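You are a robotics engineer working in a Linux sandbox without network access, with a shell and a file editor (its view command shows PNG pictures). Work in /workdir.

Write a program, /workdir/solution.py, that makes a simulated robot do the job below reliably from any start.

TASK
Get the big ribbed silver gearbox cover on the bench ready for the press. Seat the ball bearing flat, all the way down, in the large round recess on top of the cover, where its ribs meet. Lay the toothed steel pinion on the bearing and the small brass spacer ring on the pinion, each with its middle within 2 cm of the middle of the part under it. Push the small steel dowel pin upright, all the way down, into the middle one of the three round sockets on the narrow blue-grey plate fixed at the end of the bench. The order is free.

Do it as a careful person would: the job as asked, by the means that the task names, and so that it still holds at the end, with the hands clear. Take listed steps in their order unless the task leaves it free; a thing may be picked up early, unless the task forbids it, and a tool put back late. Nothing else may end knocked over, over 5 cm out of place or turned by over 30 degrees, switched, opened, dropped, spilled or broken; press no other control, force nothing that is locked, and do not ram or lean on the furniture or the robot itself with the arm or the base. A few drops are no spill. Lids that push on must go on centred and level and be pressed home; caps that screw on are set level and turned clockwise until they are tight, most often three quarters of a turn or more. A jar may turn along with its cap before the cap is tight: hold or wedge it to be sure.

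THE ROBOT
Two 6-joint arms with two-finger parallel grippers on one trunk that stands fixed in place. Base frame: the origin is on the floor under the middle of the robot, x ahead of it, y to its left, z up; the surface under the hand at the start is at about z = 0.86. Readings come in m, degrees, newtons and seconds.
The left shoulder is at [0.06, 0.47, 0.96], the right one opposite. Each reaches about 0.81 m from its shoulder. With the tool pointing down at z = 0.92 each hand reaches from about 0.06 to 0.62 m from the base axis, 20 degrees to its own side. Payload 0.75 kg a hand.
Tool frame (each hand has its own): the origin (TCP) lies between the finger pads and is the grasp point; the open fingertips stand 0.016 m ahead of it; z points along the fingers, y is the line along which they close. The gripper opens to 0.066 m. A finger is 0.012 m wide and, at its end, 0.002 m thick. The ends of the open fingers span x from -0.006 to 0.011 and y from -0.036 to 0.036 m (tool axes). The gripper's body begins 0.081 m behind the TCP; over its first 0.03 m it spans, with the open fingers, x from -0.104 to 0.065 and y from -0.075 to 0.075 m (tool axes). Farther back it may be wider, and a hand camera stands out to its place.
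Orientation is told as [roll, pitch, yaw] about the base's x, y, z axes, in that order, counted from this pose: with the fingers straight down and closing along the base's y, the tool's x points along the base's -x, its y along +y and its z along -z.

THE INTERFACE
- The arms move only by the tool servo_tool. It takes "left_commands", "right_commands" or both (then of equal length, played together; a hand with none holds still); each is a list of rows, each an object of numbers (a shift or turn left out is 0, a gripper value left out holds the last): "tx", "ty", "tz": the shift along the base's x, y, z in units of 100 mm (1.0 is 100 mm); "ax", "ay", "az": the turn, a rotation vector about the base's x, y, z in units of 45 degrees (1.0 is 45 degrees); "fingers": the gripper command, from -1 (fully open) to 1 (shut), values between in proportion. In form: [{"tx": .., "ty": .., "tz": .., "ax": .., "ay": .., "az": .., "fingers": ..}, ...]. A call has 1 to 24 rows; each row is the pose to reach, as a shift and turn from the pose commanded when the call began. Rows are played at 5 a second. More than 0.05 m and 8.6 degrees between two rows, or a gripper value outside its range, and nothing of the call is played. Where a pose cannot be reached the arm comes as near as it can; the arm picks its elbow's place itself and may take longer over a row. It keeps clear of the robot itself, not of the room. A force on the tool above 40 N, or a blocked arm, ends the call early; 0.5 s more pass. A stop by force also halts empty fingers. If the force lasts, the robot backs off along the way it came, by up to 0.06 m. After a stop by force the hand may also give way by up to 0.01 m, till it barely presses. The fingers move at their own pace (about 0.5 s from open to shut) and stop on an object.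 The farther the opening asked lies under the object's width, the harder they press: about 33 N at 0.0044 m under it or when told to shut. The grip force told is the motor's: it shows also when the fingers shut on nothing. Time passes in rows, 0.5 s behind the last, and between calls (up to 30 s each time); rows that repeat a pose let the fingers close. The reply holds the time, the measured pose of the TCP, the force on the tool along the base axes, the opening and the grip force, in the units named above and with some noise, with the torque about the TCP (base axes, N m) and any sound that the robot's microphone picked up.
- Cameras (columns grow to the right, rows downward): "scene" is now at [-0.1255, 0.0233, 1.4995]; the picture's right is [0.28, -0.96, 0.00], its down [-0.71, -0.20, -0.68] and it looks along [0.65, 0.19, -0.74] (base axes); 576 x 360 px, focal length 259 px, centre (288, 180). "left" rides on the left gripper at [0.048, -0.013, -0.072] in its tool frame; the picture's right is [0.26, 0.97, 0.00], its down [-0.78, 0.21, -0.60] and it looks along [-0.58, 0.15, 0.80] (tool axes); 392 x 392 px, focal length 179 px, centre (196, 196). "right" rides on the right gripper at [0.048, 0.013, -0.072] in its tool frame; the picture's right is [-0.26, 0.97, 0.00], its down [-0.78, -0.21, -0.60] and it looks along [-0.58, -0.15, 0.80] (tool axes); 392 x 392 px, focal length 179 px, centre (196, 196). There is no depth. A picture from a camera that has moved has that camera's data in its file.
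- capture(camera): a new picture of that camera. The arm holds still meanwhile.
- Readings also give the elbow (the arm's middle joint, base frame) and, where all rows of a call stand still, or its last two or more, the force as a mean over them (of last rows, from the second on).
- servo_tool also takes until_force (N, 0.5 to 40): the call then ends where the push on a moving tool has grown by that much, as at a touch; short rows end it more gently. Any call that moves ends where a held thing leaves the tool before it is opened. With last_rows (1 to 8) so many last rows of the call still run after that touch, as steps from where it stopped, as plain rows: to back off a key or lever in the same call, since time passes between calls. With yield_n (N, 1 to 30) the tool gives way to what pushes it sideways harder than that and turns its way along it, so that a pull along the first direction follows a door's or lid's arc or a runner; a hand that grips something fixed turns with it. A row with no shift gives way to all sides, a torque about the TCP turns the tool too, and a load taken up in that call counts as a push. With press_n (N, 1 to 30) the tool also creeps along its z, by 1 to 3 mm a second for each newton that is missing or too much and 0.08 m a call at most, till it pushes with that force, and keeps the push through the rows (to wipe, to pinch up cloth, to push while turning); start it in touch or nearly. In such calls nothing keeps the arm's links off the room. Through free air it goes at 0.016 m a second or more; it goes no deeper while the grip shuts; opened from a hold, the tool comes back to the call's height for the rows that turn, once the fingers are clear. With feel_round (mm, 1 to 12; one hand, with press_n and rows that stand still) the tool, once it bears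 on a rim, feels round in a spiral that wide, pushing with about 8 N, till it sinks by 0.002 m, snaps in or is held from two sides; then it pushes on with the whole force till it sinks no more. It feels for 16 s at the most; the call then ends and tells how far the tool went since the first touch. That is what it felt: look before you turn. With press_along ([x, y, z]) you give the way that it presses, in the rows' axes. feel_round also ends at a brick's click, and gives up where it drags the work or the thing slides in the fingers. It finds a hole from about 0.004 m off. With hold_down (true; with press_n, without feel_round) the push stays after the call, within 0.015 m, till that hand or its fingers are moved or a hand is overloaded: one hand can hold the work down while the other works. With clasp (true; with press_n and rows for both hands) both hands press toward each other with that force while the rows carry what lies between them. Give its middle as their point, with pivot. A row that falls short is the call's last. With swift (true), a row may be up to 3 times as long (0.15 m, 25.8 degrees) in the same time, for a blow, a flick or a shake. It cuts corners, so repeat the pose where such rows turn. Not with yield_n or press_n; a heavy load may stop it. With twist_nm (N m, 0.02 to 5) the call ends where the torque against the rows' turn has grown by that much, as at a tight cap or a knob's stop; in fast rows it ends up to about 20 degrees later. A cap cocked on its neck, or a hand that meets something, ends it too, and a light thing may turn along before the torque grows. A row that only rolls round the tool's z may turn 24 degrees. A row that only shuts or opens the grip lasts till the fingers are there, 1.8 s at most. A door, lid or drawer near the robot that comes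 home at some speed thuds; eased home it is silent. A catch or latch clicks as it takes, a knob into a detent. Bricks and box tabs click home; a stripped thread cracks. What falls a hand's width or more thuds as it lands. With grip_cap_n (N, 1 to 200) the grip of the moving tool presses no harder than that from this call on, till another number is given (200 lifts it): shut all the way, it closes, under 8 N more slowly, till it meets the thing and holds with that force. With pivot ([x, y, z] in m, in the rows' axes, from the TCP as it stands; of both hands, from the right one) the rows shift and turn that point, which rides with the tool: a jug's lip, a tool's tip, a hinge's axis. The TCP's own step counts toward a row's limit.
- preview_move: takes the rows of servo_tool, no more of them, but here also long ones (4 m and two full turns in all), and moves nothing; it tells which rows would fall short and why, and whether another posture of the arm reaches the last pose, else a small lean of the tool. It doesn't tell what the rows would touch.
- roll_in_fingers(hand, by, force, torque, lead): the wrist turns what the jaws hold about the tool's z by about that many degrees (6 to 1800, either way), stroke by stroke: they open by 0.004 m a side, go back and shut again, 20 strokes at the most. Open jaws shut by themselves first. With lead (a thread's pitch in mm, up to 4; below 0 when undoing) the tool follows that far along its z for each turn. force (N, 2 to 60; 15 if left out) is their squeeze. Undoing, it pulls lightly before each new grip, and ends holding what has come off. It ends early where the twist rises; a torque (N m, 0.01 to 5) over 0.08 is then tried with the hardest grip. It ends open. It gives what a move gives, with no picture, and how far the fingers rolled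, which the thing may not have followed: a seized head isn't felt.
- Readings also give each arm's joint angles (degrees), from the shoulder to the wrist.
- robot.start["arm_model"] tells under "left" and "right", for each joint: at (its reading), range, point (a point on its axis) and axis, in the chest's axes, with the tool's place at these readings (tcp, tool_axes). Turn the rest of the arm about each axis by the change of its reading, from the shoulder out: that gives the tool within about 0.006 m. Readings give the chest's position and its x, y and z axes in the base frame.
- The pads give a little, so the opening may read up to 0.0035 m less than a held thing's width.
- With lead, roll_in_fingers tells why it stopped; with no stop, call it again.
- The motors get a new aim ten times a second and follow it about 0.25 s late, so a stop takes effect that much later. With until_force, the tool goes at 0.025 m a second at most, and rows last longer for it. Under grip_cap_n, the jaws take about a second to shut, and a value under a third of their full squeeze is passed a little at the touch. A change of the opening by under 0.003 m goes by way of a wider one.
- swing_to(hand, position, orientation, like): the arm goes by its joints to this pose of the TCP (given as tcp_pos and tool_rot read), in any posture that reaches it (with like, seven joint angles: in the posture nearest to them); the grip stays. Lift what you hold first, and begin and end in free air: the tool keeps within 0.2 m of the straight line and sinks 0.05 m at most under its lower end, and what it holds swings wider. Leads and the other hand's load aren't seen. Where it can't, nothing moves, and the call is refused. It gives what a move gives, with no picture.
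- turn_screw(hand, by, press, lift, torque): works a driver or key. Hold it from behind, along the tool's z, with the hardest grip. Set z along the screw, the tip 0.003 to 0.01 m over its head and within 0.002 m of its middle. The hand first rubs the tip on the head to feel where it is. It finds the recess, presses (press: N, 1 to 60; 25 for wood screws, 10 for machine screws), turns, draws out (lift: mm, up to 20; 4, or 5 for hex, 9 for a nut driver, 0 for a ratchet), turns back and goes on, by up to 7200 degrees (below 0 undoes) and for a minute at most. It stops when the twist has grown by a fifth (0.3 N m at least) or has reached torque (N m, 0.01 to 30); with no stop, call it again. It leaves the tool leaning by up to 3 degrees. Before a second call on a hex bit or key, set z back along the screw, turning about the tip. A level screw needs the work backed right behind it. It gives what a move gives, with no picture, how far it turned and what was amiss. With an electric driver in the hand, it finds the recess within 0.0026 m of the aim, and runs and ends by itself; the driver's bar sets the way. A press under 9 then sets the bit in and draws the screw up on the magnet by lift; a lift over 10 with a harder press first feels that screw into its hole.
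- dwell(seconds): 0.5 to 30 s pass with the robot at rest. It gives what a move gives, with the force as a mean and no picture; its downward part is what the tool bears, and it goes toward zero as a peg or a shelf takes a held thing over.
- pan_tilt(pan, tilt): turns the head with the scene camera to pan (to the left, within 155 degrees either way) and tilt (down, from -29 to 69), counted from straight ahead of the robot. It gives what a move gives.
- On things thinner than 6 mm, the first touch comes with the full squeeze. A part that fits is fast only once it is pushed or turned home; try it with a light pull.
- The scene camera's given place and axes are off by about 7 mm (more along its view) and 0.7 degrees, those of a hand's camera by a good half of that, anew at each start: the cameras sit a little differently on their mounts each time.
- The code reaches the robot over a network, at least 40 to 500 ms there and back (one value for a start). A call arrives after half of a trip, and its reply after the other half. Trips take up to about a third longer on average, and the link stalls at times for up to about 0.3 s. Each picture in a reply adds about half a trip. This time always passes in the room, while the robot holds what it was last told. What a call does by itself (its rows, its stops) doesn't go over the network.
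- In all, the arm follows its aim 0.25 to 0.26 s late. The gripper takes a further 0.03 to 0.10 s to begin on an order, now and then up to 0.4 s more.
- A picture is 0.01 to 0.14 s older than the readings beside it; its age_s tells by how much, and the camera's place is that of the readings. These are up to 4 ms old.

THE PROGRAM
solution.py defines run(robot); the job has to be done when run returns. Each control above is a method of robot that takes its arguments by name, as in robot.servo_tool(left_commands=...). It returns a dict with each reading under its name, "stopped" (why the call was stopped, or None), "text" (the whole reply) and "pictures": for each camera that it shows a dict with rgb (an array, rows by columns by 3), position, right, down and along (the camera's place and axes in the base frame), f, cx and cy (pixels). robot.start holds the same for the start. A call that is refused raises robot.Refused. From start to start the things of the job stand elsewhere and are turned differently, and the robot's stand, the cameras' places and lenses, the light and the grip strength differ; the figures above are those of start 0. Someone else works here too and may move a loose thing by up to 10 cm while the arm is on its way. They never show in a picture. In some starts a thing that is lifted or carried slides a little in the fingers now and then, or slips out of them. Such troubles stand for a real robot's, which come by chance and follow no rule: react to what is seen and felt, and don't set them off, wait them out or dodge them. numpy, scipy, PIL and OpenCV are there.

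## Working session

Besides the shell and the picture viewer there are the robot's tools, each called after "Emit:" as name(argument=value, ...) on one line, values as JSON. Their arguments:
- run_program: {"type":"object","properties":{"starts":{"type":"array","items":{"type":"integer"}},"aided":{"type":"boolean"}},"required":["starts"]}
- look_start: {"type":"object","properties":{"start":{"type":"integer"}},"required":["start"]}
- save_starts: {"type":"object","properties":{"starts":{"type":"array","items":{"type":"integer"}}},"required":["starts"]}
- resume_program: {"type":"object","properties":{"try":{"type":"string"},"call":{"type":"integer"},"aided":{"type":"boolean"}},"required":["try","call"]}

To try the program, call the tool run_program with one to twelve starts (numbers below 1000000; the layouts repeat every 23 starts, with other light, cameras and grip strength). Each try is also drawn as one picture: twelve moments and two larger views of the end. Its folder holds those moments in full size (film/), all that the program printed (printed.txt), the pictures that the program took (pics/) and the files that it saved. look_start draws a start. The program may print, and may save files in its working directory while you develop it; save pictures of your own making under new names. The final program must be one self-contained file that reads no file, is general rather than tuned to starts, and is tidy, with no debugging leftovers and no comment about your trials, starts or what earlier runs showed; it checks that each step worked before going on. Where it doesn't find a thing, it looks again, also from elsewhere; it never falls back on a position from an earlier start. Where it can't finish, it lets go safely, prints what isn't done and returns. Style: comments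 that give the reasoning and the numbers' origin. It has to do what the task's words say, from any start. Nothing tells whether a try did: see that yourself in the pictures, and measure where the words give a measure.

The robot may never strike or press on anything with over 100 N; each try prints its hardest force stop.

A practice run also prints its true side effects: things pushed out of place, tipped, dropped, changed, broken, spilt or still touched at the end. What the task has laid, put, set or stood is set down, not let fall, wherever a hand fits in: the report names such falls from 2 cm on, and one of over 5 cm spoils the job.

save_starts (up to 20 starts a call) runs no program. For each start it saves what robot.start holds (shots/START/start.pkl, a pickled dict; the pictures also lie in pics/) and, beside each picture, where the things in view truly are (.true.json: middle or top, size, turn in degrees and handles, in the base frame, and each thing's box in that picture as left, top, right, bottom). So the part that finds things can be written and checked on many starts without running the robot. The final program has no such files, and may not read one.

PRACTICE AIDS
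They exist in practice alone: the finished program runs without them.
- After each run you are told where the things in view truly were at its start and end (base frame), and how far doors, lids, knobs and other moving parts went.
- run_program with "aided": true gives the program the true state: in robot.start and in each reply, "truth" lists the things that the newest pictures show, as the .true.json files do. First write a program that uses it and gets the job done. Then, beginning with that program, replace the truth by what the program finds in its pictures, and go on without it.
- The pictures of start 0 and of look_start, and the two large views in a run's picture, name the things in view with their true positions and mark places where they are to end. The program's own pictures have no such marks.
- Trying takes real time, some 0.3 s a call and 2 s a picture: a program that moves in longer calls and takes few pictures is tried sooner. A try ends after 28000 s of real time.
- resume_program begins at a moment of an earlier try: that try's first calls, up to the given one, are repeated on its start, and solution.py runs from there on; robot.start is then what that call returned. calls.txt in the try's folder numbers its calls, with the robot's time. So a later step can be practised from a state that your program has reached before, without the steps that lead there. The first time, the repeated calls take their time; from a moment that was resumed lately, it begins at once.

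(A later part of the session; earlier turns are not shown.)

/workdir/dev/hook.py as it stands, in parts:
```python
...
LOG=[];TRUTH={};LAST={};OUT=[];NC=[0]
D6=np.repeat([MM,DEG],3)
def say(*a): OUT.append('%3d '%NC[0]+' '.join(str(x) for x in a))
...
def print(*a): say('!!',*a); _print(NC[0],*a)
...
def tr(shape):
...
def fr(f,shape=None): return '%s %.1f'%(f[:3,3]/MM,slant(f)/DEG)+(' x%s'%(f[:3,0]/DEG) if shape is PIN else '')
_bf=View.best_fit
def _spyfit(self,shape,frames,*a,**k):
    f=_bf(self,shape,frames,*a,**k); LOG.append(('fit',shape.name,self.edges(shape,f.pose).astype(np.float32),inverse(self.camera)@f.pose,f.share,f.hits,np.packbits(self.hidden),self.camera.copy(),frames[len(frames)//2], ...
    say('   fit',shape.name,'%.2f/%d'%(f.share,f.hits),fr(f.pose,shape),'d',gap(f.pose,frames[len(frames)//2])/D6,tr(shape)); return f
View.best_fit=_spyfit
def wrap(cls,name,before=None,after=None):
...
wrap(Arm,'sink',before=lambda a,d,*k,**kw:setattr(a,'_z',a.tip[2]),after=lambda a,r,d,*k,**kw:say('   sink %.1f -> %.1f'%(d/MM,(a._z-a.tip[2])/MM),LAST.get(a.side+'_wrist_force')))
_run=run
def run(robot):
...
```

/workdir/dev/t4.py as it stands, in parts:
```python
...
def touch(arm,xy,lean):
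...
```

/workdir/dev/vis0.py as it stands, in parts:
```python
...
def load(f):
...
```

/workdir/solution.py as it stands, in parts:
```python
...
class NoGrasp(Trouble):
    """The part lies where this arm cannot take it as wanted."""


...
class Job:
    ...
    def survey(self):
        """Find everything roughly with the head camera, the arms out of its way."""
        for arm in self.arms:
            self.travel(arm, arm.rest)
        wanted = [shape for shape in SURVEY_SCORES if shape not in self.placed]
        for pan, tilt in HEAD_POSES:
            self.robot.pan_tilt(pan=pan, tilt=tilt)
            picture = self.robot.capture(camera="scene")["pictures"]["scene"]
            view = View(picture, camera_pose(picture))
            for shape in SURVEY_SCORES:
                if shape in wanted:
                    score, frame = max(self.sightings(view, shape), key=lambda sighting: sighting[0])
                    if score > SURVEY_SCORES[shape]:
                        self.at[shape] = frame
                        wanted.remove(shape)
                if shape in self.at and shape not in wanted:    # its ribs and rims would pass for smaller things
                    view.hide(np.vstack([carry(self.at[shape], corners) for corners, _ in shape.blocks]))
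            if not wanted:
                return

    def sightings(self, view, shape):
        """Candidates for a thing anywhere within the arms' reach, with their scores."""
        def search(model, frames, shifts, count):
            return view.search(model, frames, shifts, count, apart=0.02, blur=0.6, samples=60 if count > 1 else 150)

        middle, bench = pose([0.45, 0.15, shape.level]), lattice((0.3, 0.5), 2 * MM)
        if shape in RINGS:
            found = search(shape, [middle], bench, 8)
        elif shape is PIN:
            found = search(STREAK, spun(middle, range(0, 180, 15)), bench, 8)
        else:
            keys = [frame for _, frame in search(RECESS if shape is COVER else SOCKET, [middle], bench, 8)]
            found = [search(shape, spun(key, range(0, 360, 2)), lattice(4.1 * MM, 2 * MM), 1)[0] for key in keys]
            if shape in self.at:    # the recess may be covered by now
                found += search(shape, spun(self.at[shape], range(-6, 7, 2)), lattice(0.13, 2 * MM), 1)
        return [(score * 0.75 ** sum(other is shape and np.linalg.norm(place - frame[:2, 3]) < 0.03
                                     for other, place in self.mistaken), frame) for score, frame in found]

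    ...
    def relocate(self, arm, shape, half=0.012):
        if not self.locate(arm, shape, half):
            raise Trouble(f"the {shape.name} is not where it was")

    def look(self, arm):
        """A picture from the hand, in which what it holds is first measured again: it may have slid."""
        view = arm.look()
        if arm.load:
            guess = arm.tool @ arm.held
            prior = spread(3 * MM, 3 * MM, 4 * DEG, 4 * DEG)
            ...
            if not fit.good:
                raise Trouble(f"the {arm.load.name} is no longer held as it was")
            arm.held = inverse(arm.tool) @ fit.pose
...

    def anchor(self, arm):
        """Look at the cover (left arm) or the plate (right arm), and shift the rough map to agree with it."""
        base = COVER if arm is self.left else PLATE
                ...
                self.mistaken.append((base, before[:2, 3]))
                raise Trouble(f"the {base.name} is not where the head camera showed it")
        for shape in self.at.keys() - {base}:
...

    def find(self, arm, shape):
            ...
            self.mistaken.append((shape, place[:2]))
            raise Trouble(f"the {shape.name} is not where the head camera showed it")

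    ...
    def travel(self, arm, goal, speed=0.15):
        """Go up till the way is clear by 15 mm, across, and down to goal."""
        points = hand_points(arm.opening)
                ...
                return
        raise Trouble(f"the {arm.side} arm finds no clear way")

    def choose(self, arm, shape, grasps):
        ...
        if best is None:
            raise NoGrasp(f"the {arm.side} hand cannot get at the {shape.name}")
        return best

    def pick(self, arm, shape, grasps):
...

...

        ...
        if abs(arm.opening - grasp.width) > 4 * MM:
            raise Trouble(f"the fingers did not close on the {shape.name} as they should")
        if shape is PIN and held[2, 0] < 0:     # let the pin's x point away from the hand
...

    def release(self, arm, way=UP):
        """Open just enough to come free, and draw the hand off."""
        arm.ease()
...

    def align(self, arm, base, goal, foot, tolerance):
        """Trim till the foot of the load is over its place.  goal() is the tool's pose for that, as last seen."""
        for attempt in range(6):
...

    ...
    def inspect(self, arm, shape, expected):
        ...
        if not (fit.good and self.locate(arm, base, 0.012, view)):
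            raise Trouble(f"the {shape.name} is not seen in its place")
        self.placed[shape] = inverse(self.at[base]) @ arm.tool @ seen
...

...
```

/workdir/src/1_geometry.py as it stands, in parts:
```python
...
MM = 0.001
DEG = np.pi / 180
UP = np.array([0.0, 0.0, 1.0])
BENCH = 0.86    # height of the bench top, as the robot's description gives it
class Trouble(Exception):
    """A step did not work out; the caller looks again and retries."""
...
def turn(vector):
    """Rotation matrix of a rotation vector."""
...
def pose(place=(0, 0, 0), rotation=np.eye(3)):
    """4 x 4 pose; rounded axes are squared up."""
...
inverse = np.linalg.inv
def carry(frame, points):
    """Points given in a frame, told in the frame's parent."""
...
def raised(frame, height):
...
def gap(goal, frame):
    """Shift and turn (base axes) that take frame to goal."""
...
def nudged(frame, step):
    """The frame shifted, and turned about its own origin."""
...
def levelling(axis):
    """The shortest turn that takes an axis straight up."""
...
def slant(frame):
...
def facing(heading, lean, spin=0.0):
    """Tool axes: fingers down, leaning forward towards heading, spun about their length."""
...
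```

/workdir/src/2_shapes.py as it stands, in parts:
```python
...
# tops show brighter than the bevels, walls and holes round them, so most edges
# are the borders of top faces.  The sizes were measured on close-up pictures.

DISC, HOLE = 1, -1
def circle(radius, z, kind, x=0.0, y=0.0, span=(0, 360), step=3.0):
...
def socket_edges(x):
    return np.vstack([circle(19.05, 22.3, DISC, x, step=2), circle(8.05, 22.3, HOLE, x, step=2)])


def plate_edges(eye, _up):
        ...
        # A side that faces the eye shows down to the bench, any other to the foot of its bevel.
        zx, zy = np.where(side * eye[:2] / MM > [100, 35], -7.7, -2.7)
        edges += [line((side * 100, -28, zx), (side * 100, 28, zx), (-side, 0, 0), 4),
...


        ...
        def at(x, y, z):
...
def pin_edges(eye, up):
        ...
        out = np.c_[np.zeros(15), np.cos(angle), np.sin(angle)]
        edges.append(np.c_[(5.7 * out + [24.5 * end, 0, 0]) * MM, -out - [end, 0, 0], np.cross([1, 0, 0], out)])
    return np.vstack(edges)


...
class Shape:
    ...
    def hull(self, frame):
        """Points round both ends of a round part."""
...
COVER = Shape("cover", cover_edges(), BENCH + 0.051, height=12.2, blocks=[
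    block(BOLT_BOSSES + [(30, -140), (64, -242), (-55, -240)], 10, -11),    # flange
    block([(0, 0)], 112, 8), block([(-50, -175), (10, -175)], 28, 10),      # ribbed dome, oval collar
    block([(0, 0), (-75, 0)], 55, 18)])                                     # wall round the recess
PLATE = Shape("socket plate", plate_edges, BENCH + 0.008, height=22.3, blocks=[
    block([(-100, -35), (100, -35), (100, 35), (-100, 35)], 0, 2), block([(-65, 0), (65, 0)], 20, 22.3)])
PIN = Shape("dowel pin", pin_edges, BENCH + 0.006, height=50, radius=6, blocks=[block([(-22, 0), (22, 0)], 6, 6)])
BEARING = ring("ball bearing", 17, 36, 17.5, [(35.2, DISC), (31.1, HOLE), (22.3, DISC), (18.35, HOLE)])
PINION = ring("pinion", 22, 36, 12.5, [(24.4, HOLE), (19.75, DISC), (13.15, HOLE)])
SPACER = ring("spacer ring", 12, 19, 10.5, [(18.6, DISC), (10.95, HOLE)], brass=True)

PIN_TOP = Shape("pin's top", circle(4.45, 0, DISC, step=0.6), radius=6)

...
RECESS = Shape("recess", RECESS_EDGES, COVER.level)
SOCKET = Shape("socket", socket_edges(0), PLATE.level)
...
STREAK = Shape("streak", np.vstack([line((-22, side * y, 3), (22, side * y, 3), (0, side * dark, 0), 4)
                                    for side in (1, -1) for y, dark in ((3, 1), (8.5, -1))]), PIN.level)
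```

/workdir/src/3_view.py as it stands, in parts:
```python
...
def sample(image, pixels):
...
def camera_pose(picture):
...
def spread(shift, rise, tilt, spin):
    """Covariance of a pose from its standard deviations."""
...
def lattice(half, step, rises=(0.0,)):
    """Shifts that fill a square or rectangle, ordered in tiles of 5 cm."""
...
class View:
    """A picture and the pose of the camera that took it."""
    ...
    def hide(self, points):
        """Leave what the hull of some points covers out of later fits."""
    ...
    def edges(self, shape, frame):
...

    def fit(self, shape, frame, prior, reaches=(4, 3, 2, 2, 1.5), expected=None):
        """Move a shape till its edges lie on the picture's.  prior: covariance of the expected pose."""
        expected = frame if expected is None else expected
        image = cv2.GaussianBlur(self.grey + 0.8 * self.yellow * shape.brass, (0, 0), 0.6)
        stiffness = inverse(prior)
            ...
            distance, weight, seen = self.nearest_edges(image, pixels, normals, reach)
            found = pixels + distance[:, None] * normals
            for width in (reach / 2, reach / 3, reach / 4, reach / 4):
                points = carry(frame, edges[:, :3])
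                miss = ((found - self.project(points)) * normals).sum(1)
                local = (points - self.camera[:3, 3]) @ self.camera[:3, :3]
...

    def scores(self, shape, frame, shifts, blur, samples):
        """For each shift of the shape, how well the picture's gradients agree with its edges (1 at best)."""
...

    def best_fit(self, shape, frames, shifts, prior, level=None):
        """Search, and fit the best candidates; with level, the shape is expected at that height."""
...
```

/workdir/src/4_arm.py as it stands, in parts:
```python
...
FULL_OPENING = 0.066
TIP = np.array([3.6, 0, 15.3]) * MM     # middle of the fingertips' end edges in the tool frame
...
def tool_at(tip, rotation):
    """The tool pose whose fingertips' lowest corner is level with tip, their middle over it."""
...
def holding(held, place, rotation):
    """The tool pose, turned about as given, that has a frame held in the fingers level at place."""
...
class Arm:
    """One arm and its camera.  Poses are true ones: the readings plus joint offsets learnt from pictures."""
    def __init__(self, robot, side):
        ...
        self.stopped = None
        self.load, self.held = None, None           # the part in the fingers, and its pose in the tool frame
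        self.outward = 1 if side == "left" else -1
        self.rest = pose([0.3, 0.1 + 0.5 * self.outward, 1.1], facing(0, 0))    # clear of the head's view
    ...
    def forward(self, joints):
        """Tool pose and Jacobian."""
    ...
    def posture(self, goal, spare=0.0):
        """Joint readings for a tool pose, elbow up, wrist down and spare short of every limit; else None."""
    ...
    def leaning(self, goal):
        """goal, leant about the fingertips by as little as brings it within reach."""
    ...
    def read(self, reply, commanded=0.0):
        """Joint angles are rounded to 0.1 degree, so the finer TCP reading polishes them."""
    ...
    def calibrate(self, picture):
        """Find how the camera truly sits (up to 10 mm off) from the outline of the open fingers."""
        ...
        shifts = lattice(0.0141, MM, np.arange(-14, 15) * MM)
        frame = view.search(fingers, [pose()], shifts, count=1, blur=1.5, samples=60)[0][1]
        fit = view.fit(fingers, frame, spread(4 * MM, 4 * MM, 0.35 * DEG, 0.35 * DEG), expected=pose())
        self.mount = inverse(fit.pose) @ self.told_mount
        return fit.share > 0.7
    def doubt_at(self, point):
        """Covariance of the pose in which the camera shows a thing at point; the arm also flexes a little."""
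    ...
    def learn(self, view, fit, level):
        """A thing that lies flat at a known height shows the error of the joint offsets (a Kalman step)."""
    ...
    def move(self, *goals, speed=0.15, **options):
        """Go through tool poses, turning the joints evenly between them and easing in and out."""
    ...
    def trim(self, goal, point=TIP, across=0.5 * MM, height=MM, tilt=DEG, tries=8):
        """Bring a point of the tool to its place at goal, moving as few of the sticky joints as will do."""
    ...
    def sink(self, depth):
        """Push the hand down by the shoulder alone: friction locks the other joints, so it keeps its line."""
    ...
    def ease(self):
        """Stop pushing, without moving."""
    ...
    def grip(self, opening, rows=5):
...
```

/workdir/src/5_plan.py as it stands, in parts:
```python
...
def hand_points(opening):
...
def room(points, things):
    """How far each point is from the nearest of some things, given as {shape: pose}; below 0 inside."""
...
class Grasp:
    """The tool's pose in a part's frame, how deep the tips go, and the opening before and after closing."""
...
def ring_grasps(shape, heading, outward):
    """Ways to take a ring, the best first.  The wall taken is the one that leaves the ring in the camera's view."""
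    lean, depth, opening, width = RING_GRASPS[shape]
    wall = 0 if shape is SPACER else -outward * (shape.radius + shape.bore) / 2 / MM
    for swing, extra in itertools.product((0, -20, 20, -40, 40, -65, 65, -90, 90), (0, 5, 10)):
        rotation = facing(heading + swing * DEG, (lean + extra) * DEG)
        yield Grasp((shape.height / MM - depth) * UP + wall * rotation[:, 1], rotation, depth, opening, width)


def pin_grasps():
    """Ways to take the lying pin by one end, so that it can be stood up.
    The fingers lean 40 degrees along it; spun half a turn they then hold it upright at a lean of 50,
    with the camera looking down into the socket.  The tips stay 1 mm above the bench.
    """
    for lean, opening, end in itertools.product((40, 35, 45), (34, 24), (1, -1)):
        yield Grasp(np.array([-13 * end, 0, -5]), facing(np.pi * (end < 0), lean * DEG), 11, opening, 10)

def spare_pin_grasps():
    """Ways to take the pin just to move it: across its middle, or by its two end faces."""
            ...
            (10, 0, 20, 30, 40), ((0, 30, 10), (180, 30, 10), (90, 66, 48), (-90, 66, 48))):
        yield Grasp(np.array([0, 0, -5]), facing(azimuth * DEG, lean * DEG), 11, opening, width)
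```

```bash
cd /workdir
python3 - <<'E'
s=open('src/2_shapes.py').read()
s=s.replace("circle(19.05, 22.3, DISC, x, step=2), circle(8.05, 22.3, HOLE, x, step=2)","circle(19.05, 24, DISC, x, step=2), circle(8.05, 24, HOLE, x, step=2)")
s=s.replace("[100, 35], -7.7, -2.7)","[100, 35], -6, -1)").replace("height=22.3","height=24").replace("20, 22.3)","20, 24)").replace("circle(4.45, 0","circle(4.5, 0")
s=s.replace("edges.append(np.c_[(5.7 * out + [24.5 * end, 0, 0]) * MM,","edges.append(np.c_[(5.6 * out + [24.3 * end, 0, 0]) * MM,")
open('src/2_shapes.py','w').write(s)

s=open('src/3_view.py').read()
a=s.index("    def best_fit(")
s=s[:a]+'''    def best_fit(self, shape, expected, prior, shifts, turns=(np.zeros(3),)):
        """Search among shifts and turns of the expected pose, and fit the best candidates."""
        reaches = (5, 3, 2, 2, 1.5) if shape.radius else (8, 6, 4, 3, 2, 2, 1.5)    # big things start farther off
        frames = [nudged(expected, np.r_[0, 0, 0, vector]) for vector in turns]
        fits = [self.fit(shape, frame, expected, prior, reaches) for _, frame in self.search(shape, frames, shifts)]
        return max(fits, key=lambda fit: fit.hits * fit.share)


'''
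s=s.replace('''    def fit(self, shape, frame, prior, reaches=(4, 3, 2, 2, 1.5), expected=None):
        """Move a shape till its edges lie on the picture's.  prior: covariance of the expected pose."""
        expected = frame if expected is None else expected
''','''    def fit(self, shape, frame, expected, prior, reaches):
        """Move a shape from frame till its edges lie on the picture's.  prior: covariance of the expected pose."""
''')
s=s.replace('''            found = pixels + distance[:, None] * normals
''','''            found = pixels + distance[:, None] * normals
            if shape.brass:     # a steel hub of the same size does not count
                weight *= sample(self.yellow, (found - 2 * normals)[None])[0] > 30
''')
open('src/3_view.py','w').write(s)

s=open('src/4_arm.py').read()
a=s.index("        frame = view.search(fingers"); b=s.index("        self.mount = inverse(fit.pose)")
s=s[:a]+'''        frame = view.search(fingers, [pose()], shifts, count=1, blur=1.5, samples=60)[0][1]
        fit = view.fit(fingers, frame, pose(), spread(4 * MM, 4 * MM, 0.35 * DEG, 0.35 * DEG), (4, 3, 2, 2, 1.5))
'''+s[b:]
s=s.replace('''        self.load, self.held = None, None           # the part in the fingers, and its pose in the tool frame
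''','''        self.load = None                            # the part in the fingers
        self.taken = self.held = None               # its pose in the tool frame: as it was taken, and as last seen
''')
open('src/4_arm.py','w').write(s)

s=open('src/5_plan.py').read()
s=s.replace('''    wall = 0 if shape is SPACER else -outward * (shape.radius + shape.bore) / 2 / MM
    for swing, extra in itertools.product((0, -20, 20, -40, 40, -65, 65, -90, 90), (0, 5, 10)):
        rotation = facing(heading + swing * DEG, (lean + extra) * DEG)
        yield Grasp((shape.height / MM - depth) * UP + wall * rotation[:, 1], rotation, depth, opening, width)
''','''    middle = (shape.radius + shape.bore) / 2 / MM
    walls = [0] if shape is SPACER else [-outward * middle, outward * middle]
    for wall, swing, extra in itertools.product(walls, (0, -20, 20, -40, 40, -65, 65, -90, 90), (0, 5, 10)):
        rotation = facing(heading + swing * DEG, (lean + extra) * DEG)
        yield Grasp((shape.height / MM - depth) * UP + wall * rotation[:, 1], rotation, depth, opening, width)
''')
s=s.replace("with the camera looking down into the socket.  The tips stay 1 mm above the bench.","with the camera looking down into the socket.")
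s=s.replace("np.array([-13 * end, 0, -5]), facing(np.pi * (end < 0), lean * DEG), 11,","np.array([-13 * end, 0, -6]), facing(np.pi * (end < 0), lean * DEG), 12,").replace("np.array([0, 0, -5]), facing(azimuth * DEG, lean * DEG), 11,","np.array([0, 0, -6]), facing(azimuth * DEG, lean * DEG), 12,")
open('src/5_plan.py','w').write(s)
E
cat > src/6_job.py <<'E'
# --------------------------------------------------------------------- job

RINGS = (BEARING, PINION, SPACER)
BASE = {BEARING: COVER, PINION: COVER, SPACER: COVER, PIN: PLATE}
PIN_FOOT = pose([PIN.height / 2, 0, 0], turn([0, -np.pi / 2, 0]))   # the pin's free end, z along the pin
# Where each part belongs, in the frame of its base.
PLACE = {BEARING: pose(), PINION: pose(BEARING.height * UP), SPACER: pose((BEARING.height + PINION.height) * UP),
         PIN: inverse(PIN_FOOT)}
HEAD_POSES = [(8, 48), (-12, 52), (28, 52), (8, 62)]                # pan, tilt; the first shows the whole bench
# Least score in the head camera: midway between what the thing and the best look-alike get.
SURVEY_SCORES = {COVER: 0.28, PLATE: 0.62, BEARING: 0.38, PINION: 0.5, SPACER: 0.55, PIN: 0.45}
TRIES = 7   # for each part


class NoGrasp(Trouble):
    """The part lies where this arm cannot take it as wanted."""


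def spun(frame, degrees):
    return [pose(frame[:3, 3], turn(angle * DEG * UP) @ frame[:3, :3]) for angle in degrees]


class Job:
    def __init__(self, robot):
        self.robot = robot
        self.left, self.right = self.arms = Arm(robot, "left"), Arm(robot, "right")
        self.at = {}        # where the cover, the plate and the parts still to be placed were last seen
        self.placed = {}    # parts seen in their places, with their poses on the cover or the plate
        self.mistaken = []  # (shape, place): the head camera saw it there, but a close look did not

    def things(self, *but):
        placed = {shape: self.at[BASE[shape]] @ frame for shape, frame in self.placed.items()}
        return {shape: frame for shape, frame in {**self.at, **placed}.items() if shape not in but}

    def place_of(self, shape):
        if shape not in self.at:
            raise Trouble(f"the {shape.name} is nowhere to be seen")
        return self.at[shape][:3, 3]

    # Seeing from the head.

    def survey(self):
        """Find everything roughly with the head camera, the arms out of its way."""
        for arm in self.arms:
            self.park(arm)
        wanted = [shape for shape in SURVEY_SCORES if shape not in self.placed]
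        for pan, tilt in HEAD_POSES:
            self.robot.pan_tilt(pan=pan, tilt=tilt)
            picture = self.robot.capture(camera="scene")["pictures"]["scene"]
            view = View(picture, camera_pose(picture))
            for shape in SURVEY_SCORES:
                if shape in wanted:
                    score, frame = max(self.sightings(view, shape), key=lambda sighting: sighting[0])
                    if score > SURVEY_SCORES[shape]:
                        self.at[shape] = frame
                        wanted.remove(shape)
                if shape in self.at and shape not in wanted:    # its ribs and rims would pass for smaller things
                    view.hide(np.vstack([carry(self.at[shape], corners) for corners, _ in shape.blocks]))
            if not wanted:
                return

    def sightings(self, view, shape):
        """Candidates for a thing anywhere within the arms' reach, with their scores."""
        def search(model, frames, shifts, count):
            return view.search(model, frames, shifts, count, apart=0.02, blur=0.6, samples=60 if count > 1 else 150)

        middle, bench = pose([0.45, 0.15, shape.level]), lattice((0.3, 0.5), 2 * MM)
        if shape in RINGS:
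            found = search(shape, [middle], bench, 8)
        elif shape is PIN:
            found = search(STREAK, spun(middle, range(0, 180, 15)), bench, 8)
        else:
            keys = [frame for _, frame in search(RECESS if shape is COVER else SOCKET, [middle], bench, 8)]
            found = [search(shape, spun(key, range(0, 360, 2)), lattice(4.1 * MM, 2 * MM), 1)[0] for key in keys]
            if shape in self.at:    # the recess may be covered by now
                found += search(shape, spun(self.at[shape], range(-6, 7, 2)), lattice(0.13, 2 * MM), 1)
        return [(score * 0.75 ** sum(other is shape and np.linalg.norm(place - frame[:2, 3]) < 0.03
                                     for other, place in self.mistaken), frame) for score, frame in found]

    # Seeing from the hands.

    def look(self, arm):
        """A picture from the hand, in which what it holds is first measured again: it may have slid."""
        view = arm.look()
        if arm.load:
            # The pads keep the pin in their middle plane; a ring held by its wall can also droop out of it.
            free = np.array([1, 0.1, 1, 0.1, 1, 0.1] if arm.load is PIN else [1.5] * 6)
            slop = free * np.repeat([2 * MM, 3 * DEG], 3)
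            axes = np.kron(np.eye(2), arm.tool[:3, :3])
            shifts = lattice(4 * slop[:2], 1.5 * MM, np.arange(-9, 13, 1.5) * MM) @ axes[:3, :3].T
            fit = view.best_fit(arm.load, arm.tool @ arm.taken, axes @ np.diag(slop ** 2) @ axes.T, shifts,
                                np.outer([0, -10, 10], axes[:3, 1]) * DEG)
            if not fit.good:
                raise Trouble(f"the {arm.load.name} is no longer held as it was")
            arm.held = inverse(arm.tool) @ fit.pose
            view.hide(arm.load.hull(fit.pose))
        return view

    def locate(self, arm, shape, half, view=None):
        """Fit a thing within half of where it was last seen; False if it is not there."""
        view = view or self.look(arm)
        for other, frame in self.things(shape).items():
            if other in self.placed:
                view.hide(other.hull(frame))
        guess, prior, rises, swing = self.at[shape], spread(0.05, 0.2 * MM, 0.2 * DEG, 10 * DEG), [0], 0
        if shape is PIN:    # too slim to show its distance, so it is taken to be as high as it was
            swing = 20 if half > 0.02 else 5
        else:
            guess = pose([*guess[:2, 3], shape.level], levelling(guess[:3, 2]) @ guess[:3, :3])
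            prior[2:5, 2:5] = arm.doubt_at(guess[:3, 3])[2:5, 2:5]
            steps = int(np.sqrt(prior[2, 2]) / (1.5 * MM))
            rises = np.arange(-steps, steps + 1) * 3 * MM
        fit = view.best_fit(shape, guess, prior, lattice(half, 1.5 * MM, rises),
                            np.outer(range(-swing, swing + 1, 5), UP) * DEG)
        if fit.good:
            if shape is not PIN:
                arm.learn(view, fit, shape.level)
            self.at[shape] = fit.pose
        return fit.good

    def relocate(self, arm, shape, half=0.012):
        if not self.locate(arm, shape, half):
            raise Trouble(f"the {shape.name} is not where it was")

    def anchor(self, arm):
        """Look at the cover (left arm) or the plate (right arm), and shift the rough map to agree with it."""
        base, other = (COVER, self.right) if arm is self.left else (PLATE, self.left)
        self.park(other)
        before = self.place_of(base)
        heading = arm.heading(before)
        if base is COVER:
            views = [(0.04, 0.11, facing(heading, 10 * DEG))]
        else:   # the plate is small, so it takes two ways of holding the wrist to tell its joints' offsets apart
            views = [(0.02, 0.13, facing(heading - 15 * DEG, 50 * DEG, np.pi)),
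                     (0.06, 0.11, facing(heading, 20 * DEG))]
        for back, height, rotation in views:
            tip = self.place_of(base) + turn(heading * UP) @ [-back, 0, height]
            self.travel(arm, arm.leaning(tool_at(tip, rotation)))
            if not self.locate(arm, base, 0.045):
                self.mistaken.append((base, before[:2]))
                raise Trouble(f"the {base.name} is not where the head camera showed it")
        shift = pose((self.place_of(base) - before) * [1, 1, 0])
        for shape in self.at.keys() - {base}:
            self.at[shape] = shift @ self.at[shape]

    def find(self, arm, shape):
        """Look at a part from 8 cm above, and at whatever is near enough to be in the fingers' way."""
        place = self.place_of(shape)
        self.travel(arm, arm.leaning(tool_at(place + 0.08 * UP, facing(arm.heading(place), 18 * DEG))))
        view = self.look(arm)
        for other in self.at.keys() - {shape}:
            if room(place[None], {other: self.at[other]})[0] < shape.radius + 0.04:
                self.locate(arm, other, 0.02, view)
        if not self.locate(arm, shape, 0.035, view):
            self.mistaken.append((shape, place[:2]))
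            raise Trouble(f"the {shape.name} is not where the head camera showed it")

    def inspect(self, arm, shape):
        """Measure a part that has been let go against its base, and note whether it is in its place."""
        base, view = BASE[shape], arm.look()
        model, place = (PIN_TOP, pose(PIN.height * UP)) if shape is PIN else (shape, PLACE[shape])
        prior = spread(1.5 * MM, 3 * MM, DEG, DEG) if shape is PIN else spread(8 * MM, 5 * MM, 5 * DEG, DEG)
        fit = view.best_fit(model, self.at[base] @ place, prior, lattice(0.02, 1.5 * MM, np.arange(-6, 10, 3) * MM))
        seen = inverse(arm.tool) @ fit.pose
        self.at[shape] = self.things()[shape]
        self.placed.pop(shape, None)
        view.hide(shape.hull(self.at[base] @ PLACE[shape] if shape is PIN else fit.pose))
        if not (self.locate(arm, base, 0.012, view) and fit.good):
            return False
        miss = inverse(self.at[base] @ place) @ arm.tool @ seen
        # Limits across, up and in tilt.  Two parts within 1 cm of the axis are within 2 cm of each other.
        limits = {BEARING: (2, 2, 3), PIN: (3, 4, 5)}.get(shape, (10, 3.5, 5))
        if (np.abs([np.hypot(*miss[:2, 3]) / MM, miss[2, 3] / MM, slant(miss) / DEG]) < limits).all():
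            self.placed[shape] = PLACE[shape] if shape is PIN else place @ miss
            del self.at[shape]
        elif shape is not PIN:
            self.at[shape] = arm.tool @ seen
        return shape in self.placed

    def check_stack(self):
        """Look at the cover; the uppermost ring seen in its place vouches for those under it."""
        self.anchor(self.left)
        for ring_shape in reversed(RINGS):
            frame = self.things().get(ring_shape)
            if frame is not None and np.hypot(*gap(frame, self.at[COVER])[:2]) < 0.03:
                if self.inspect(self.left, ring_shape):
                    return

    # Moving.

    def travel(self, arm, goal, speed=0.15):
        """Go up till the way is clear by 15 mm, across, and down to goal."""
        points = hand_points(arm.opening)
        if arm.load:
            points = np.vstack([points, arm.load.hull(arm.held)])
        things, ends = self.things(arm.load), (arm.tool, goal)
        for level in min(end[2, 3] for end in ends) + np.arange(0, 0.25, 0.01):
            stops = [arm.leaning(raised(end, max(level - end[2, 3], 0))) for end in ends]
            way = np.linspace(arm.posture(stops[0]), arm.posture(stops[1]), 20) + arm.offsets
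            swept = np.vstack([carry(arm.forward(joints)[0], points) for joints in way])
            # Whatever else lies on the bench, such as the sponge, is at most 35 mm high.
            if swept[:, 2].min() > BENCH + 0.04 and room(swept, things).min() > 0.015:
                arm.move(*stops, speed=speed)
                if np.abs(gap(goal, stops[1])).max() > MM:
                    arm.move(goal, speed=0.08)
                return
        raise Trouble(f"the {arm.side} arm finds no clear way")

    def park(self, arm):
        if np.linalg.norm(gap(arm.rest, arm.tool)[:3]) > 0.03:
            self.travel(arm, arm.rest)

    def choose(self, arm, shape, grasps):
        """The first grasp in reach that leaves the hand 12 mm of room, else the roomiest that does not touch."""
        best, most = None, MM
        for grasp in grasps:
            tool = self.at[shape] @ grasp.tool
            space = room(carry(tool, hand_points(grasp.opening)), self.things(shape)).min()
            if space > most and all(arm.posture(raised(tool, rise), 3 * DEG) is not None for rise in (0, 0.04)):
                best, most = grasp, space
                if space > 0.012:
                    break
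        if best is None:
            raise NoGrasp(f"the {arm.side} hand cannot get at the {shape.name}")
        return best

    def pick(self, arm, shape, spare=False):
        if np.linalg.norm(self.place_of(shape) - arm.shoulder) > 0.71:  # the reach with the fingers at 35 degrees
            raise NoGrasp(f"the {arm.side} arm does not reach the {shape.name}")
        self.find(arm, shape)
        if shape is PIN:
            grasps = spare_pin_grasps() if spare else pin_grasps()
        else:
            frame = self.at[shape]
            grasps = ring_grasps(shape, arm.heading(frame[:3, 3]) - np.arctan2(frame[1, 0], frame[0, 0]), arm.outward)
        grasp = self.choose(arm, shape, list(grasps))

        def over(height):
            return raised(self.at[shape] @ grasp.tool, height)

        arm.grip(grasp.opening, 3)
        self.travel(arm, over(grasp.depth + 0.016))
        self.relocate(arm, shape)
        arm.trim(over(grasp.depth + 0.007), across=MM, height=2 * MM, tilt=2 * DEG)
        if shape is PIN:    # the tips feel for the bench, which also tells the pin's height
            arm.sink(arm.tool[2, 3] - over(-0.007)[2, 3])
            arm.ease()
            self.at[PIN] = raised(self.at[PIN], arm.tool[2, 3] - over(0)[2, 3])
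            self.relocate(arm, PIN, 0.01)
        else:
            arm.move(over(2 * MM), speed=0.03)
            self.relocate(arm, shape, 0.005)
            arm.trim(over(0), across=1.5 * MM, tilt=2 * DEG)
        arm.grip(0, 8)
        if abs(arm.opening - grasp.width) > 4 * MM:
            arm.grip(grasp.opening)
            raise Trouble(f"the fingers did not close on the {shape.name} as they should")
        held = inverse(arm.tool) @ self.at[shape]
        if shape is PIN:    # the pads have centred it and squared it up; let its x point away from the hand
            axis = held[:3, 0] * ([1, 0, 1] if grasp.width < 0.03 else [0, 1, 0]) * (1 if held[2, 0] > 0 else -1)
            axis /= np.linalg.norm(axis)
            held = pose(held[:3, 3] * [1, 0, 1], np.c_[axis, np.cross(held[:3, 2], axis), held[:3, 2]])
        arm.load, arm.taken, arm.held = shape, held, held
        arm.move(arm.leaning(raised(arm.tool, 0.035)), speed=0.06)
        self.look(arm)

    def take(self, arm, shape):
        """Pick a part.  If it lies badly, whichever arm gets at it first lays it down in the open."""
        try:
            return self.pick(arm, shape)
        except NoGrasp as trouble:
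            print(trouble)
        for helper in sorted(self.arms, key=lambda other: other is not arm):
            try:
                self.anchor(helper)
                self.pick(helper, shape, spare=True)
                self.set_aside(helper)
                break
            except NoGrasp as trouble:
                print(trouble)
        self.anchor(arm)
        self.pick(arm, shape)

    def set_aside(self, arm):
        """Lay the load on free bench in front of the cover, where both arms reach."""
        shape = arm.load
        spots = lattice(0.25, 0.01) + [self.place_of(COVER)[0] - 0.25, 0.1, BENCH]
        # The bench's edges are not looked for, but the parts come lying in a belt of 12 cm in front of the cover.
        spots = spots[room(spots, {COVER: self.at[COVER]}) < 0.12]
        cost = np.abs(spots[:, 1]) + 10 * np.maximum(0.07 - room(spots, self.things(shape)), 0)
        place = np.r_[spots[cost.argmin(), :2], shape.level + 0.015]
        # The right arm takes the pin best if it lies 40 degrees off the line from its shoulder.
        bearings = [-40, 140, 40, -140] if shape is PIN else range(0, 360, 15)
        goals = [frame @ inverse(arm.held) for frame in spun(pose(place, turn(self.right.heading(place) * UP)), bearings)]
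        goals = [goal for goal in goals if arm.posture(goal, 2 * DEG) is not None]
        if not goals:
            raise Trouble(f"the {arm.side} arm reaches no free spot for the {shape.name}")
        self.travel(arm, min(goals, key=lambda goal: np.abs(arm.posture(goal)[[3, 5]]).sum()), speed=0.12)
        arm.sink((arm.tool @ arm.held)[2, 3] - shape.level + 0.01)
        self.release(arm)
        self.at[shape] = raised(self.at[shape], shape.level - self.place_of(shape)[2])

    def release(self, arm, way=UP):
        """Open just enough to come free, and draw the hand off."""
        arm.ease()
        arm.grip(min(arm.opening + 0.012, FULL_OPENING))
        self.at[arm.load], arm.load = arm.tool @ arm.held, None
        arm.move(arm.leaning(pose(0.035 * way) @ arm.tool), speed=0.05)
        arm.grip(FULL_OPENING, 3)

    def align(self, arm, base, goal, foot, tolerance):
        """Trim till the foot of the load is over its place.  goal() is the tool's pose for that, as last seen."""
        for attempt in range(6):
            self.relocate(arm, base)
            held = arm.held @ foot
            if attempt and np.hypot(*gap(goal() @ held, arm.tool @ held)[:2]) < tolerance:
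                return
            arm.trim(arm.leaning(goal()), held[:3, 3], across=0.6 * tolerance, height=2 * MM, tilt=1.5 * DEG)

    # The steps.

    def stack(self, shape):
        arm = self.left
        self.check_stack()
        if any((other in self.placed) != (RINGS.index(other) < RINGS.index(shape)) for other in RINGS):
            return      # the stack is not as it was thought to be, so another ring is due
        self.take(arm, shape)
        nominal = facing(arm.heading(self.place_of(COVER)), 20 * DEG)
        level = PLACE[shape][2, 3]

        def height():
            return (arm.tool @ arm.held)[2, 3] - self.place_of(COVER)[2]

        def over(rise):
            place = self.place_of(COVER) + rise * UP
            if shape is not BEARING:
                return holding(arm.held, place, nominal)
            # The outer finger meets the rim before the bearing is down.  Tipped by 4.5 degrees it reaches the
            # floor with its far edge, finds the recess more easily, and is still too flat to jam in it.
            place = place + 1.5 * MM * towards_fingers
            tipped = pose(place, turn(4.5 * DEG * np.cross(towards_fingers, UP))) @ pose(-place)
            return tipped @ holding(arm.held, place, nominal)

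        towards_fingers = -np.sign(arm.held[1, 3]) * nominal[:, 1]
        self.travel(arm, arm.leaning(over(max(level, COVER.height) + 0.018)), speed=0.12)
        for _ in range(5):
            if shape is BEARING:
                # Its far edge goes 4 mm in and is drawn against the wall, which centres it.
                self.align(arm, COVER, lambda: over(COVER.height + 0.007), pose(), 0.8 * MM)
                arm.sink(height() - COVER.height + MM)
                arm.ease()
                arm.swing(-3 * MM * towards_fingers)
            else:
                self.align(arm, COVER, lambda: over(level + 0.008), pose(), 2.5 * MM)
            arm.sink(height() - level + 0.008)
            self.relocate(arm, COVER)
            if height() < level + (0.008 if shape is BEARING else 0.004):
                self.release(arm)
                if not self.inspect(arm, shape):
                    raise Trouble(f"the {shape.name} is not seen in its place")
                return
        raise Trouble(f"the {shape.name} does not go down")

    def stand_pin(self):
        arm = self.right
        self.anchor(arm)
        if np.hypot(*(self.place_of(PIN) - self.place_of(PLATE))[:2]) < 0.02 and self.inspect(arm, PIN):
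            return
        self.take(arm, PIN)
        azimuth = arm.heading(self.place_of(PLATE)) - 15 * DEG  # half a turn of the wrist is just past its range
        nominal = facing(azimuth, 50 * DEG, np.pi)

        def height():
            return (arm.tool @ arm.held @ PIN_FOOT)[2, 3] - self.place_of(PLATE)[2]

        def over(rise, ahead=0.0):
            place = self.place_of(PLATE) + turn(azimuth * UP) @ [ahead, 0, rise]
            return holding(arm.held @ PIN_FOOT, place, nominal)

        rim = PLATE.height
        self.travel(arm, arm.leaning(over(rim + 0.018)), speed=0.12)
        # Rubbing round on the rim would swing the pin in the fingers, so it is tried straight down, lightly.
        # What the camera tells least well is such a swing, so the tries spread along it, a hole's play apart.
        for ahead in 1.2 * MM * np.array([0, 0, 1, -1, 0, 2, -2, 1, -1, 3, -3, 2, -2, 4, -4]):
            self.align(arm, PLATE, lambda: over(rim + 0.004, ahead), PIN_FOOT, 0.6 * MM)
            arm.sink(height() - rim + 0.010)
            if height() < rim - 0.004:
                arm.sink(height() + 0.014)
                self.relocate(arm, PLATE)
            if height() < 0.007:
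                self.release(arm, -arm.tool[:3, 2])
                if not self.inspect(arm, PIN):
                    raise Trouble("the dowel pin is not seen in its socket")
                return
            rim = height()
        raise Trouble("the dowel pin does not go into its socket")

    def free_hands(self):
        """Lay down what is still held, and lift the hands clear."""
        for arm in self.arms:
            if arm.load:
                arm.grip(0, 3)
                if arm.opening > 4 * MM:
                    self.set_aside(arm)
                else:   # it has slipped out
                    self.at[arm.load] = pose([*arm.tip[:2], arm.load.level])
                    arm.load = None
            if arm.opening < FULL_OPENING - 4 * MM:
                arm.move(arm.leaning(raised(arm.tool, 0.035)), speed=0.05)
                arm.grip(FULL_OPENING, 3)

    def due(self, failures):
        """The next part to place; a ring that has been given up holds up those above it."""
        rings = [shape for shape in RINGS if shape not in self.placed][:1]
        parts = [shape for shape in rings + [PIN] if shape not in self.placed and failures.count(shape) < TRIES]
        return parts[0] if parts else None

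    def work(self):
        for arm in self.arms:
            arm.calibrate(self.robot.start["pictures"][arm.side])
        failures, surveyed, reviewed = [], False, False
        while (shape := self.due(failures)) or not reviewed:
            try:
                if not surveyed:
                    self.free_hands()
                    self.survey()
                    surveyed = True
                if shape is None:
                    self.check_stack()
                elif shape is PIN:
                    self.stand_pin()
                else:
                    self.stack(shape)
                reviewed = shape is None
            except Trouble as trouble:
                print(trouble)
                failures.append(shape)
                surveyed, reviewed = False, failures.count(None) > 2
        self.free_hands()
        for arm in self.arms:
            self.park(arm)
        print("not done: " + (", ".join(shape.name for shape in BASE if shape not in self.placed) or "nothing"))


def run(robot):
    Job(robot).work()
E
python3 - <<'E'
s=open('/workdir/dev/hook.py').read()
a=s.index("def _spyfit"); b=s.index("View.best_fit=_spyfit")
s=s[:a]+'''def _spyfit(self,shape,exp,*a,**k):
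    f=_bf(self,shape,exp,*a,**k); LOG.append(('fit',shape.name,self.edges(shape,f.pose).astype(np.float32),inverse(self.camera)@f.pose,f.share,f.hits,np.packbits(self.hidden),self.camera.copy(),exp,NC[0]))
    say('   fit',shape.name,'%.2f/%d'%(f.share,f.hits),fr(f.pose,shape),'d',gap(f.pose,exp)/D6,tr(shape)); return f
'''+s[b:]
s=s.replace("_run=run","""wrap(Arm,'trim',before=lambda a,*k,**kw:setattr(a,'_n',NC[0]),after=lambda a,r,g,point=TIP,**kw:say('   trim',NC[0]-a._n,'left',gap(g@pose(point),a.tool@pose(point))/D6))
_run=run""")
open('/workdir/dev/hook.py','w').write(s)
E
dev/build.sh hook
```

```text
(no output)
```

Emit:
run_program(starts=[0,3,7], aided=true)

```text
start 0: the program ran to its end; ended at 1183 s after 648 calls; force stops 0; side effects: none; picture: runs/021_start0/film.png
truly, at the start (base frame, m): ball bearing middle [0.365, 0.076, 0.868], turned -93.0 degrees; cover bearing seat top [0.57, 0.22, 0.911], turned -44.0 degrees; steel pinion middle [0.34, 0.35, 0.871], turned 103.0 degrees; twelve millimetre brass spacer middle [0.277, -0.049, 0.866], turned 42.0 degrees; dowel pin middle [0.445, -0.06, 0.866], turned -90.0 degrees; middle dowel socket top [0.63, -0.15, 0.868], turned -90.0 degrees; gearbox cover middle [0.575, 0.171, 0.895], turned -90.0 degrees; upper bench drawer middle [0.439, 0.147, 0.713], slid to 0.0 (shut 0.0, open 0.38); sponge middle [0.45, 0.55, 0.876]
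truly, at the end (base frame, m): ball bearing middle [0.57, 0.22, 0.925], turned -57.0 degrees; cover bearing seat top [0.57, 0.22, 0.911], turned -44.0 degrees; steel pinion middle [0.34, 0.35, 0.871], turned 103.0 degrees; twelve millimetre brass spacer middle [0.277, -0.049, 0.866], turned 42.0 degrees; dowel pin middle [0.63, -0.15, 0.893], turned 90.0 degrees; middle dowel socket top [0.63, -0.15, 0.868], turned -90.0 degrees; sponge middle [0.45, 0.55, 0.876]; gauge plunger middle [0.75, 0.58, 1.006], slid to -0.0 (shut 0.0, open 0.035)
truly, parts that move: upper bench drawer slides from 0 (shut) to 380 (open) mm: 0 at the start, 0 to 0 on the way, 0 at the end; gauge plunger slides from 0 (shut) to 35 (open) mm: -0 at the start, -0 to -0 on the way, -0 at the end; lower bench drawer slides from 0 (shut) to 380 (open) mm: 0 at the start, 0 to 0 on the way, 0 at the end
104 the ball bearing is not seen in its place
119 the ball bearing is not where the head camera showed it
133 the ball bearing is not where the head camera showed it
147 the ball bearing is not where the head camera showed it
161 the ball bearing is not where the head camera showed it
175 the ball bearing is not where the head camera showed it
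189 the ball bearing is not where the head camera showed it
648 not done: ball bearing, pinion, spacer ring
calls 648 t 1183 cpu 119

start 3: the program ran to its end; ended at 2195 s after 1088 calls; force stops 0; side effects: none; picture: runs/021_start3/film.png
truly, at the start (base frame, m): ball bearing middle [0.327, 0.259, 0.868], turned 85.0 degrees; cover bearing seat top [0.57, 0.27, 0.911], turned -44.0 degrees; steel pinion middle [0.349, 0.402, 0.871], turned -180.0 degrees; twelve millimetre brass spacer middle [0.359, 0.133, 0.866], turned 136.0 degrees; dowel pin middle [0.445, -0.01, 0.866], turned -90.0 degrees; middle dowel socket top [0.63, -0.1, 0.868], turned -90.0 degrees; gearbox cover middle [0.575, 0.221, 0.895], turned -90.0 degrees; upper bench drawer middle [0.439, 0.197, 0.713], slid to 0.0 (shut 0.0, open 0.38)
truly, at the end (base frame, m): ball bearing middle [0.57, 0.27, 0.925], turned 120.0 degrees; cover bearing seat top [0.57, 0.27, 0.911], turned -44.0 degrees; steel pinion middle [0.349, 0.402, 0.871], turned -180.0 degrees; twelve millimetre brass spacer middle [0.359, 0.133, 0.866], turned 136.0 degrees; dowel pin middle [0.347, 0.003, 0.866], turned -71.0 degrees; middle dowel socket top [0.63, -0.1, 0.868], turned -90.0 degrees; sponge middle [0.45, 0.6, 0.876]
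truly, parts that move: upper bench drawer slides from 0 (shut) to 380 (open) mm: 0 at the start, 0 to 0 on the way, 0 at the end; gauge plunger slides from 0 (shut) to 35 (open) mm: -0 at the start, -0 to -0 on the way, -0 at the end; lower bench drawer slides from 0 (shut) to 380 (open) mm: 0 at the start, 0 to 0 on the way, 0 at the end
12 the ball bearing is not where it was
71 the ball bearing is not seen in its place
85 the ball bearing is not where the head camera showed it
99 the ball bearing is not where the head camera showed it
113 the ball bearing is not where the head camera showed it
127 the ball bearing is not where the head camera showed it
141 the ball bearing is not where the head camera showed it
850 the dowel pin does not go into its socket
888 the dowel pin is no longer held as it was
924 the dowel pin is no longer held as it was
960 the dowel pin is no longer held as it was
996 the dowel pin is no longer held as it was
1032 the dowel pin is no longer held as it was
1068 the dowel pin is no longer held as it was
1088 not done: ball bearing, pinion, spacer ring, dowel pin
calls 1088 t 2195 cpu 235

start 7: the program ran to its end; ended at 532 s after 259 calls; force stops 0; side effects: none; picture: runs/021_start7/film.png
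truly, at the start (base frame, m): ball bearing middle [0.291, 0.13, 0.868], turned -8.0 degrees; cover bearing seat top [0.52, 0.17, 0.911], turned -44.0 degrees; steel pinion middle [0.274, 0.264, 0.871], turned 34.0 degrees; twelve millimetre brass spacer middle [0.246, -0.074, 0.866], turned 150.0 degrees; dowel pin middle [0.395, -0.11, 0.866], turned -90.0 degrees; middle dowel socket top [0.58, -0.2, 0.868], turned -90.0 degrees; gearbox cover middle [0.525, 0.121, 0.895], turned -90.0 degrees; upper bench drawer middle [0.389, 0.097, 0.713], slid to 0.0 (shut 0.0, open 0.38)
truly, at the end (base frame, m): ball bearing middle [0.52, 0.17, 0.927], turned 27.0 degrees; cover bearing seat top [0.52, 0.17, 0.911], turned -44.0 degrees; steel pinion middle [0.274, 0.264, 0.871], turned 34.0 degrees; twelve millimetre brass spacer middle [0.246, -0.074, 0.866], turned 150.0 degrees; dowel pin middle [0.581, -0.2, 0.893], turned 106.0 degrees; middle dowel socket top [0.58, -0.2, 0.868], turned -90.0 degrees; sponge middle [0.4, 0.5, 0.876]; gauge plunger middle [0.7, 0.53, 1.006], slid to -0.0 (shut 0.0, open 0.035)
truly, parts that move: upper bench drawer slides from 0 (shut) to 380 (open) mm: 0 at the start, 0 to 0 on the way, 0 at the end; gauge plunger slides from 0 (shut) to 35 (open) mm: -0 at the start, -0 to -0 on the way, -0 at the end
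19 the left arm was stopped: stopped in row 8 (left hand): the held thing left the tool; the commanded pose is now the measured one
94 the ball bearing is not seen in its place
109 the ball bearing is not where the head camera showed it
123 the ball bearing is not where the head camera showed it
137 the ball bearing is not where the head camera showed it
151 the ball bearing is not where the head camera showed it
165 the ball bearing is not where the head camera showed it
259 not done: ball bearing, pinion, spacer ring
calls 259 t 532 cpu 112
```

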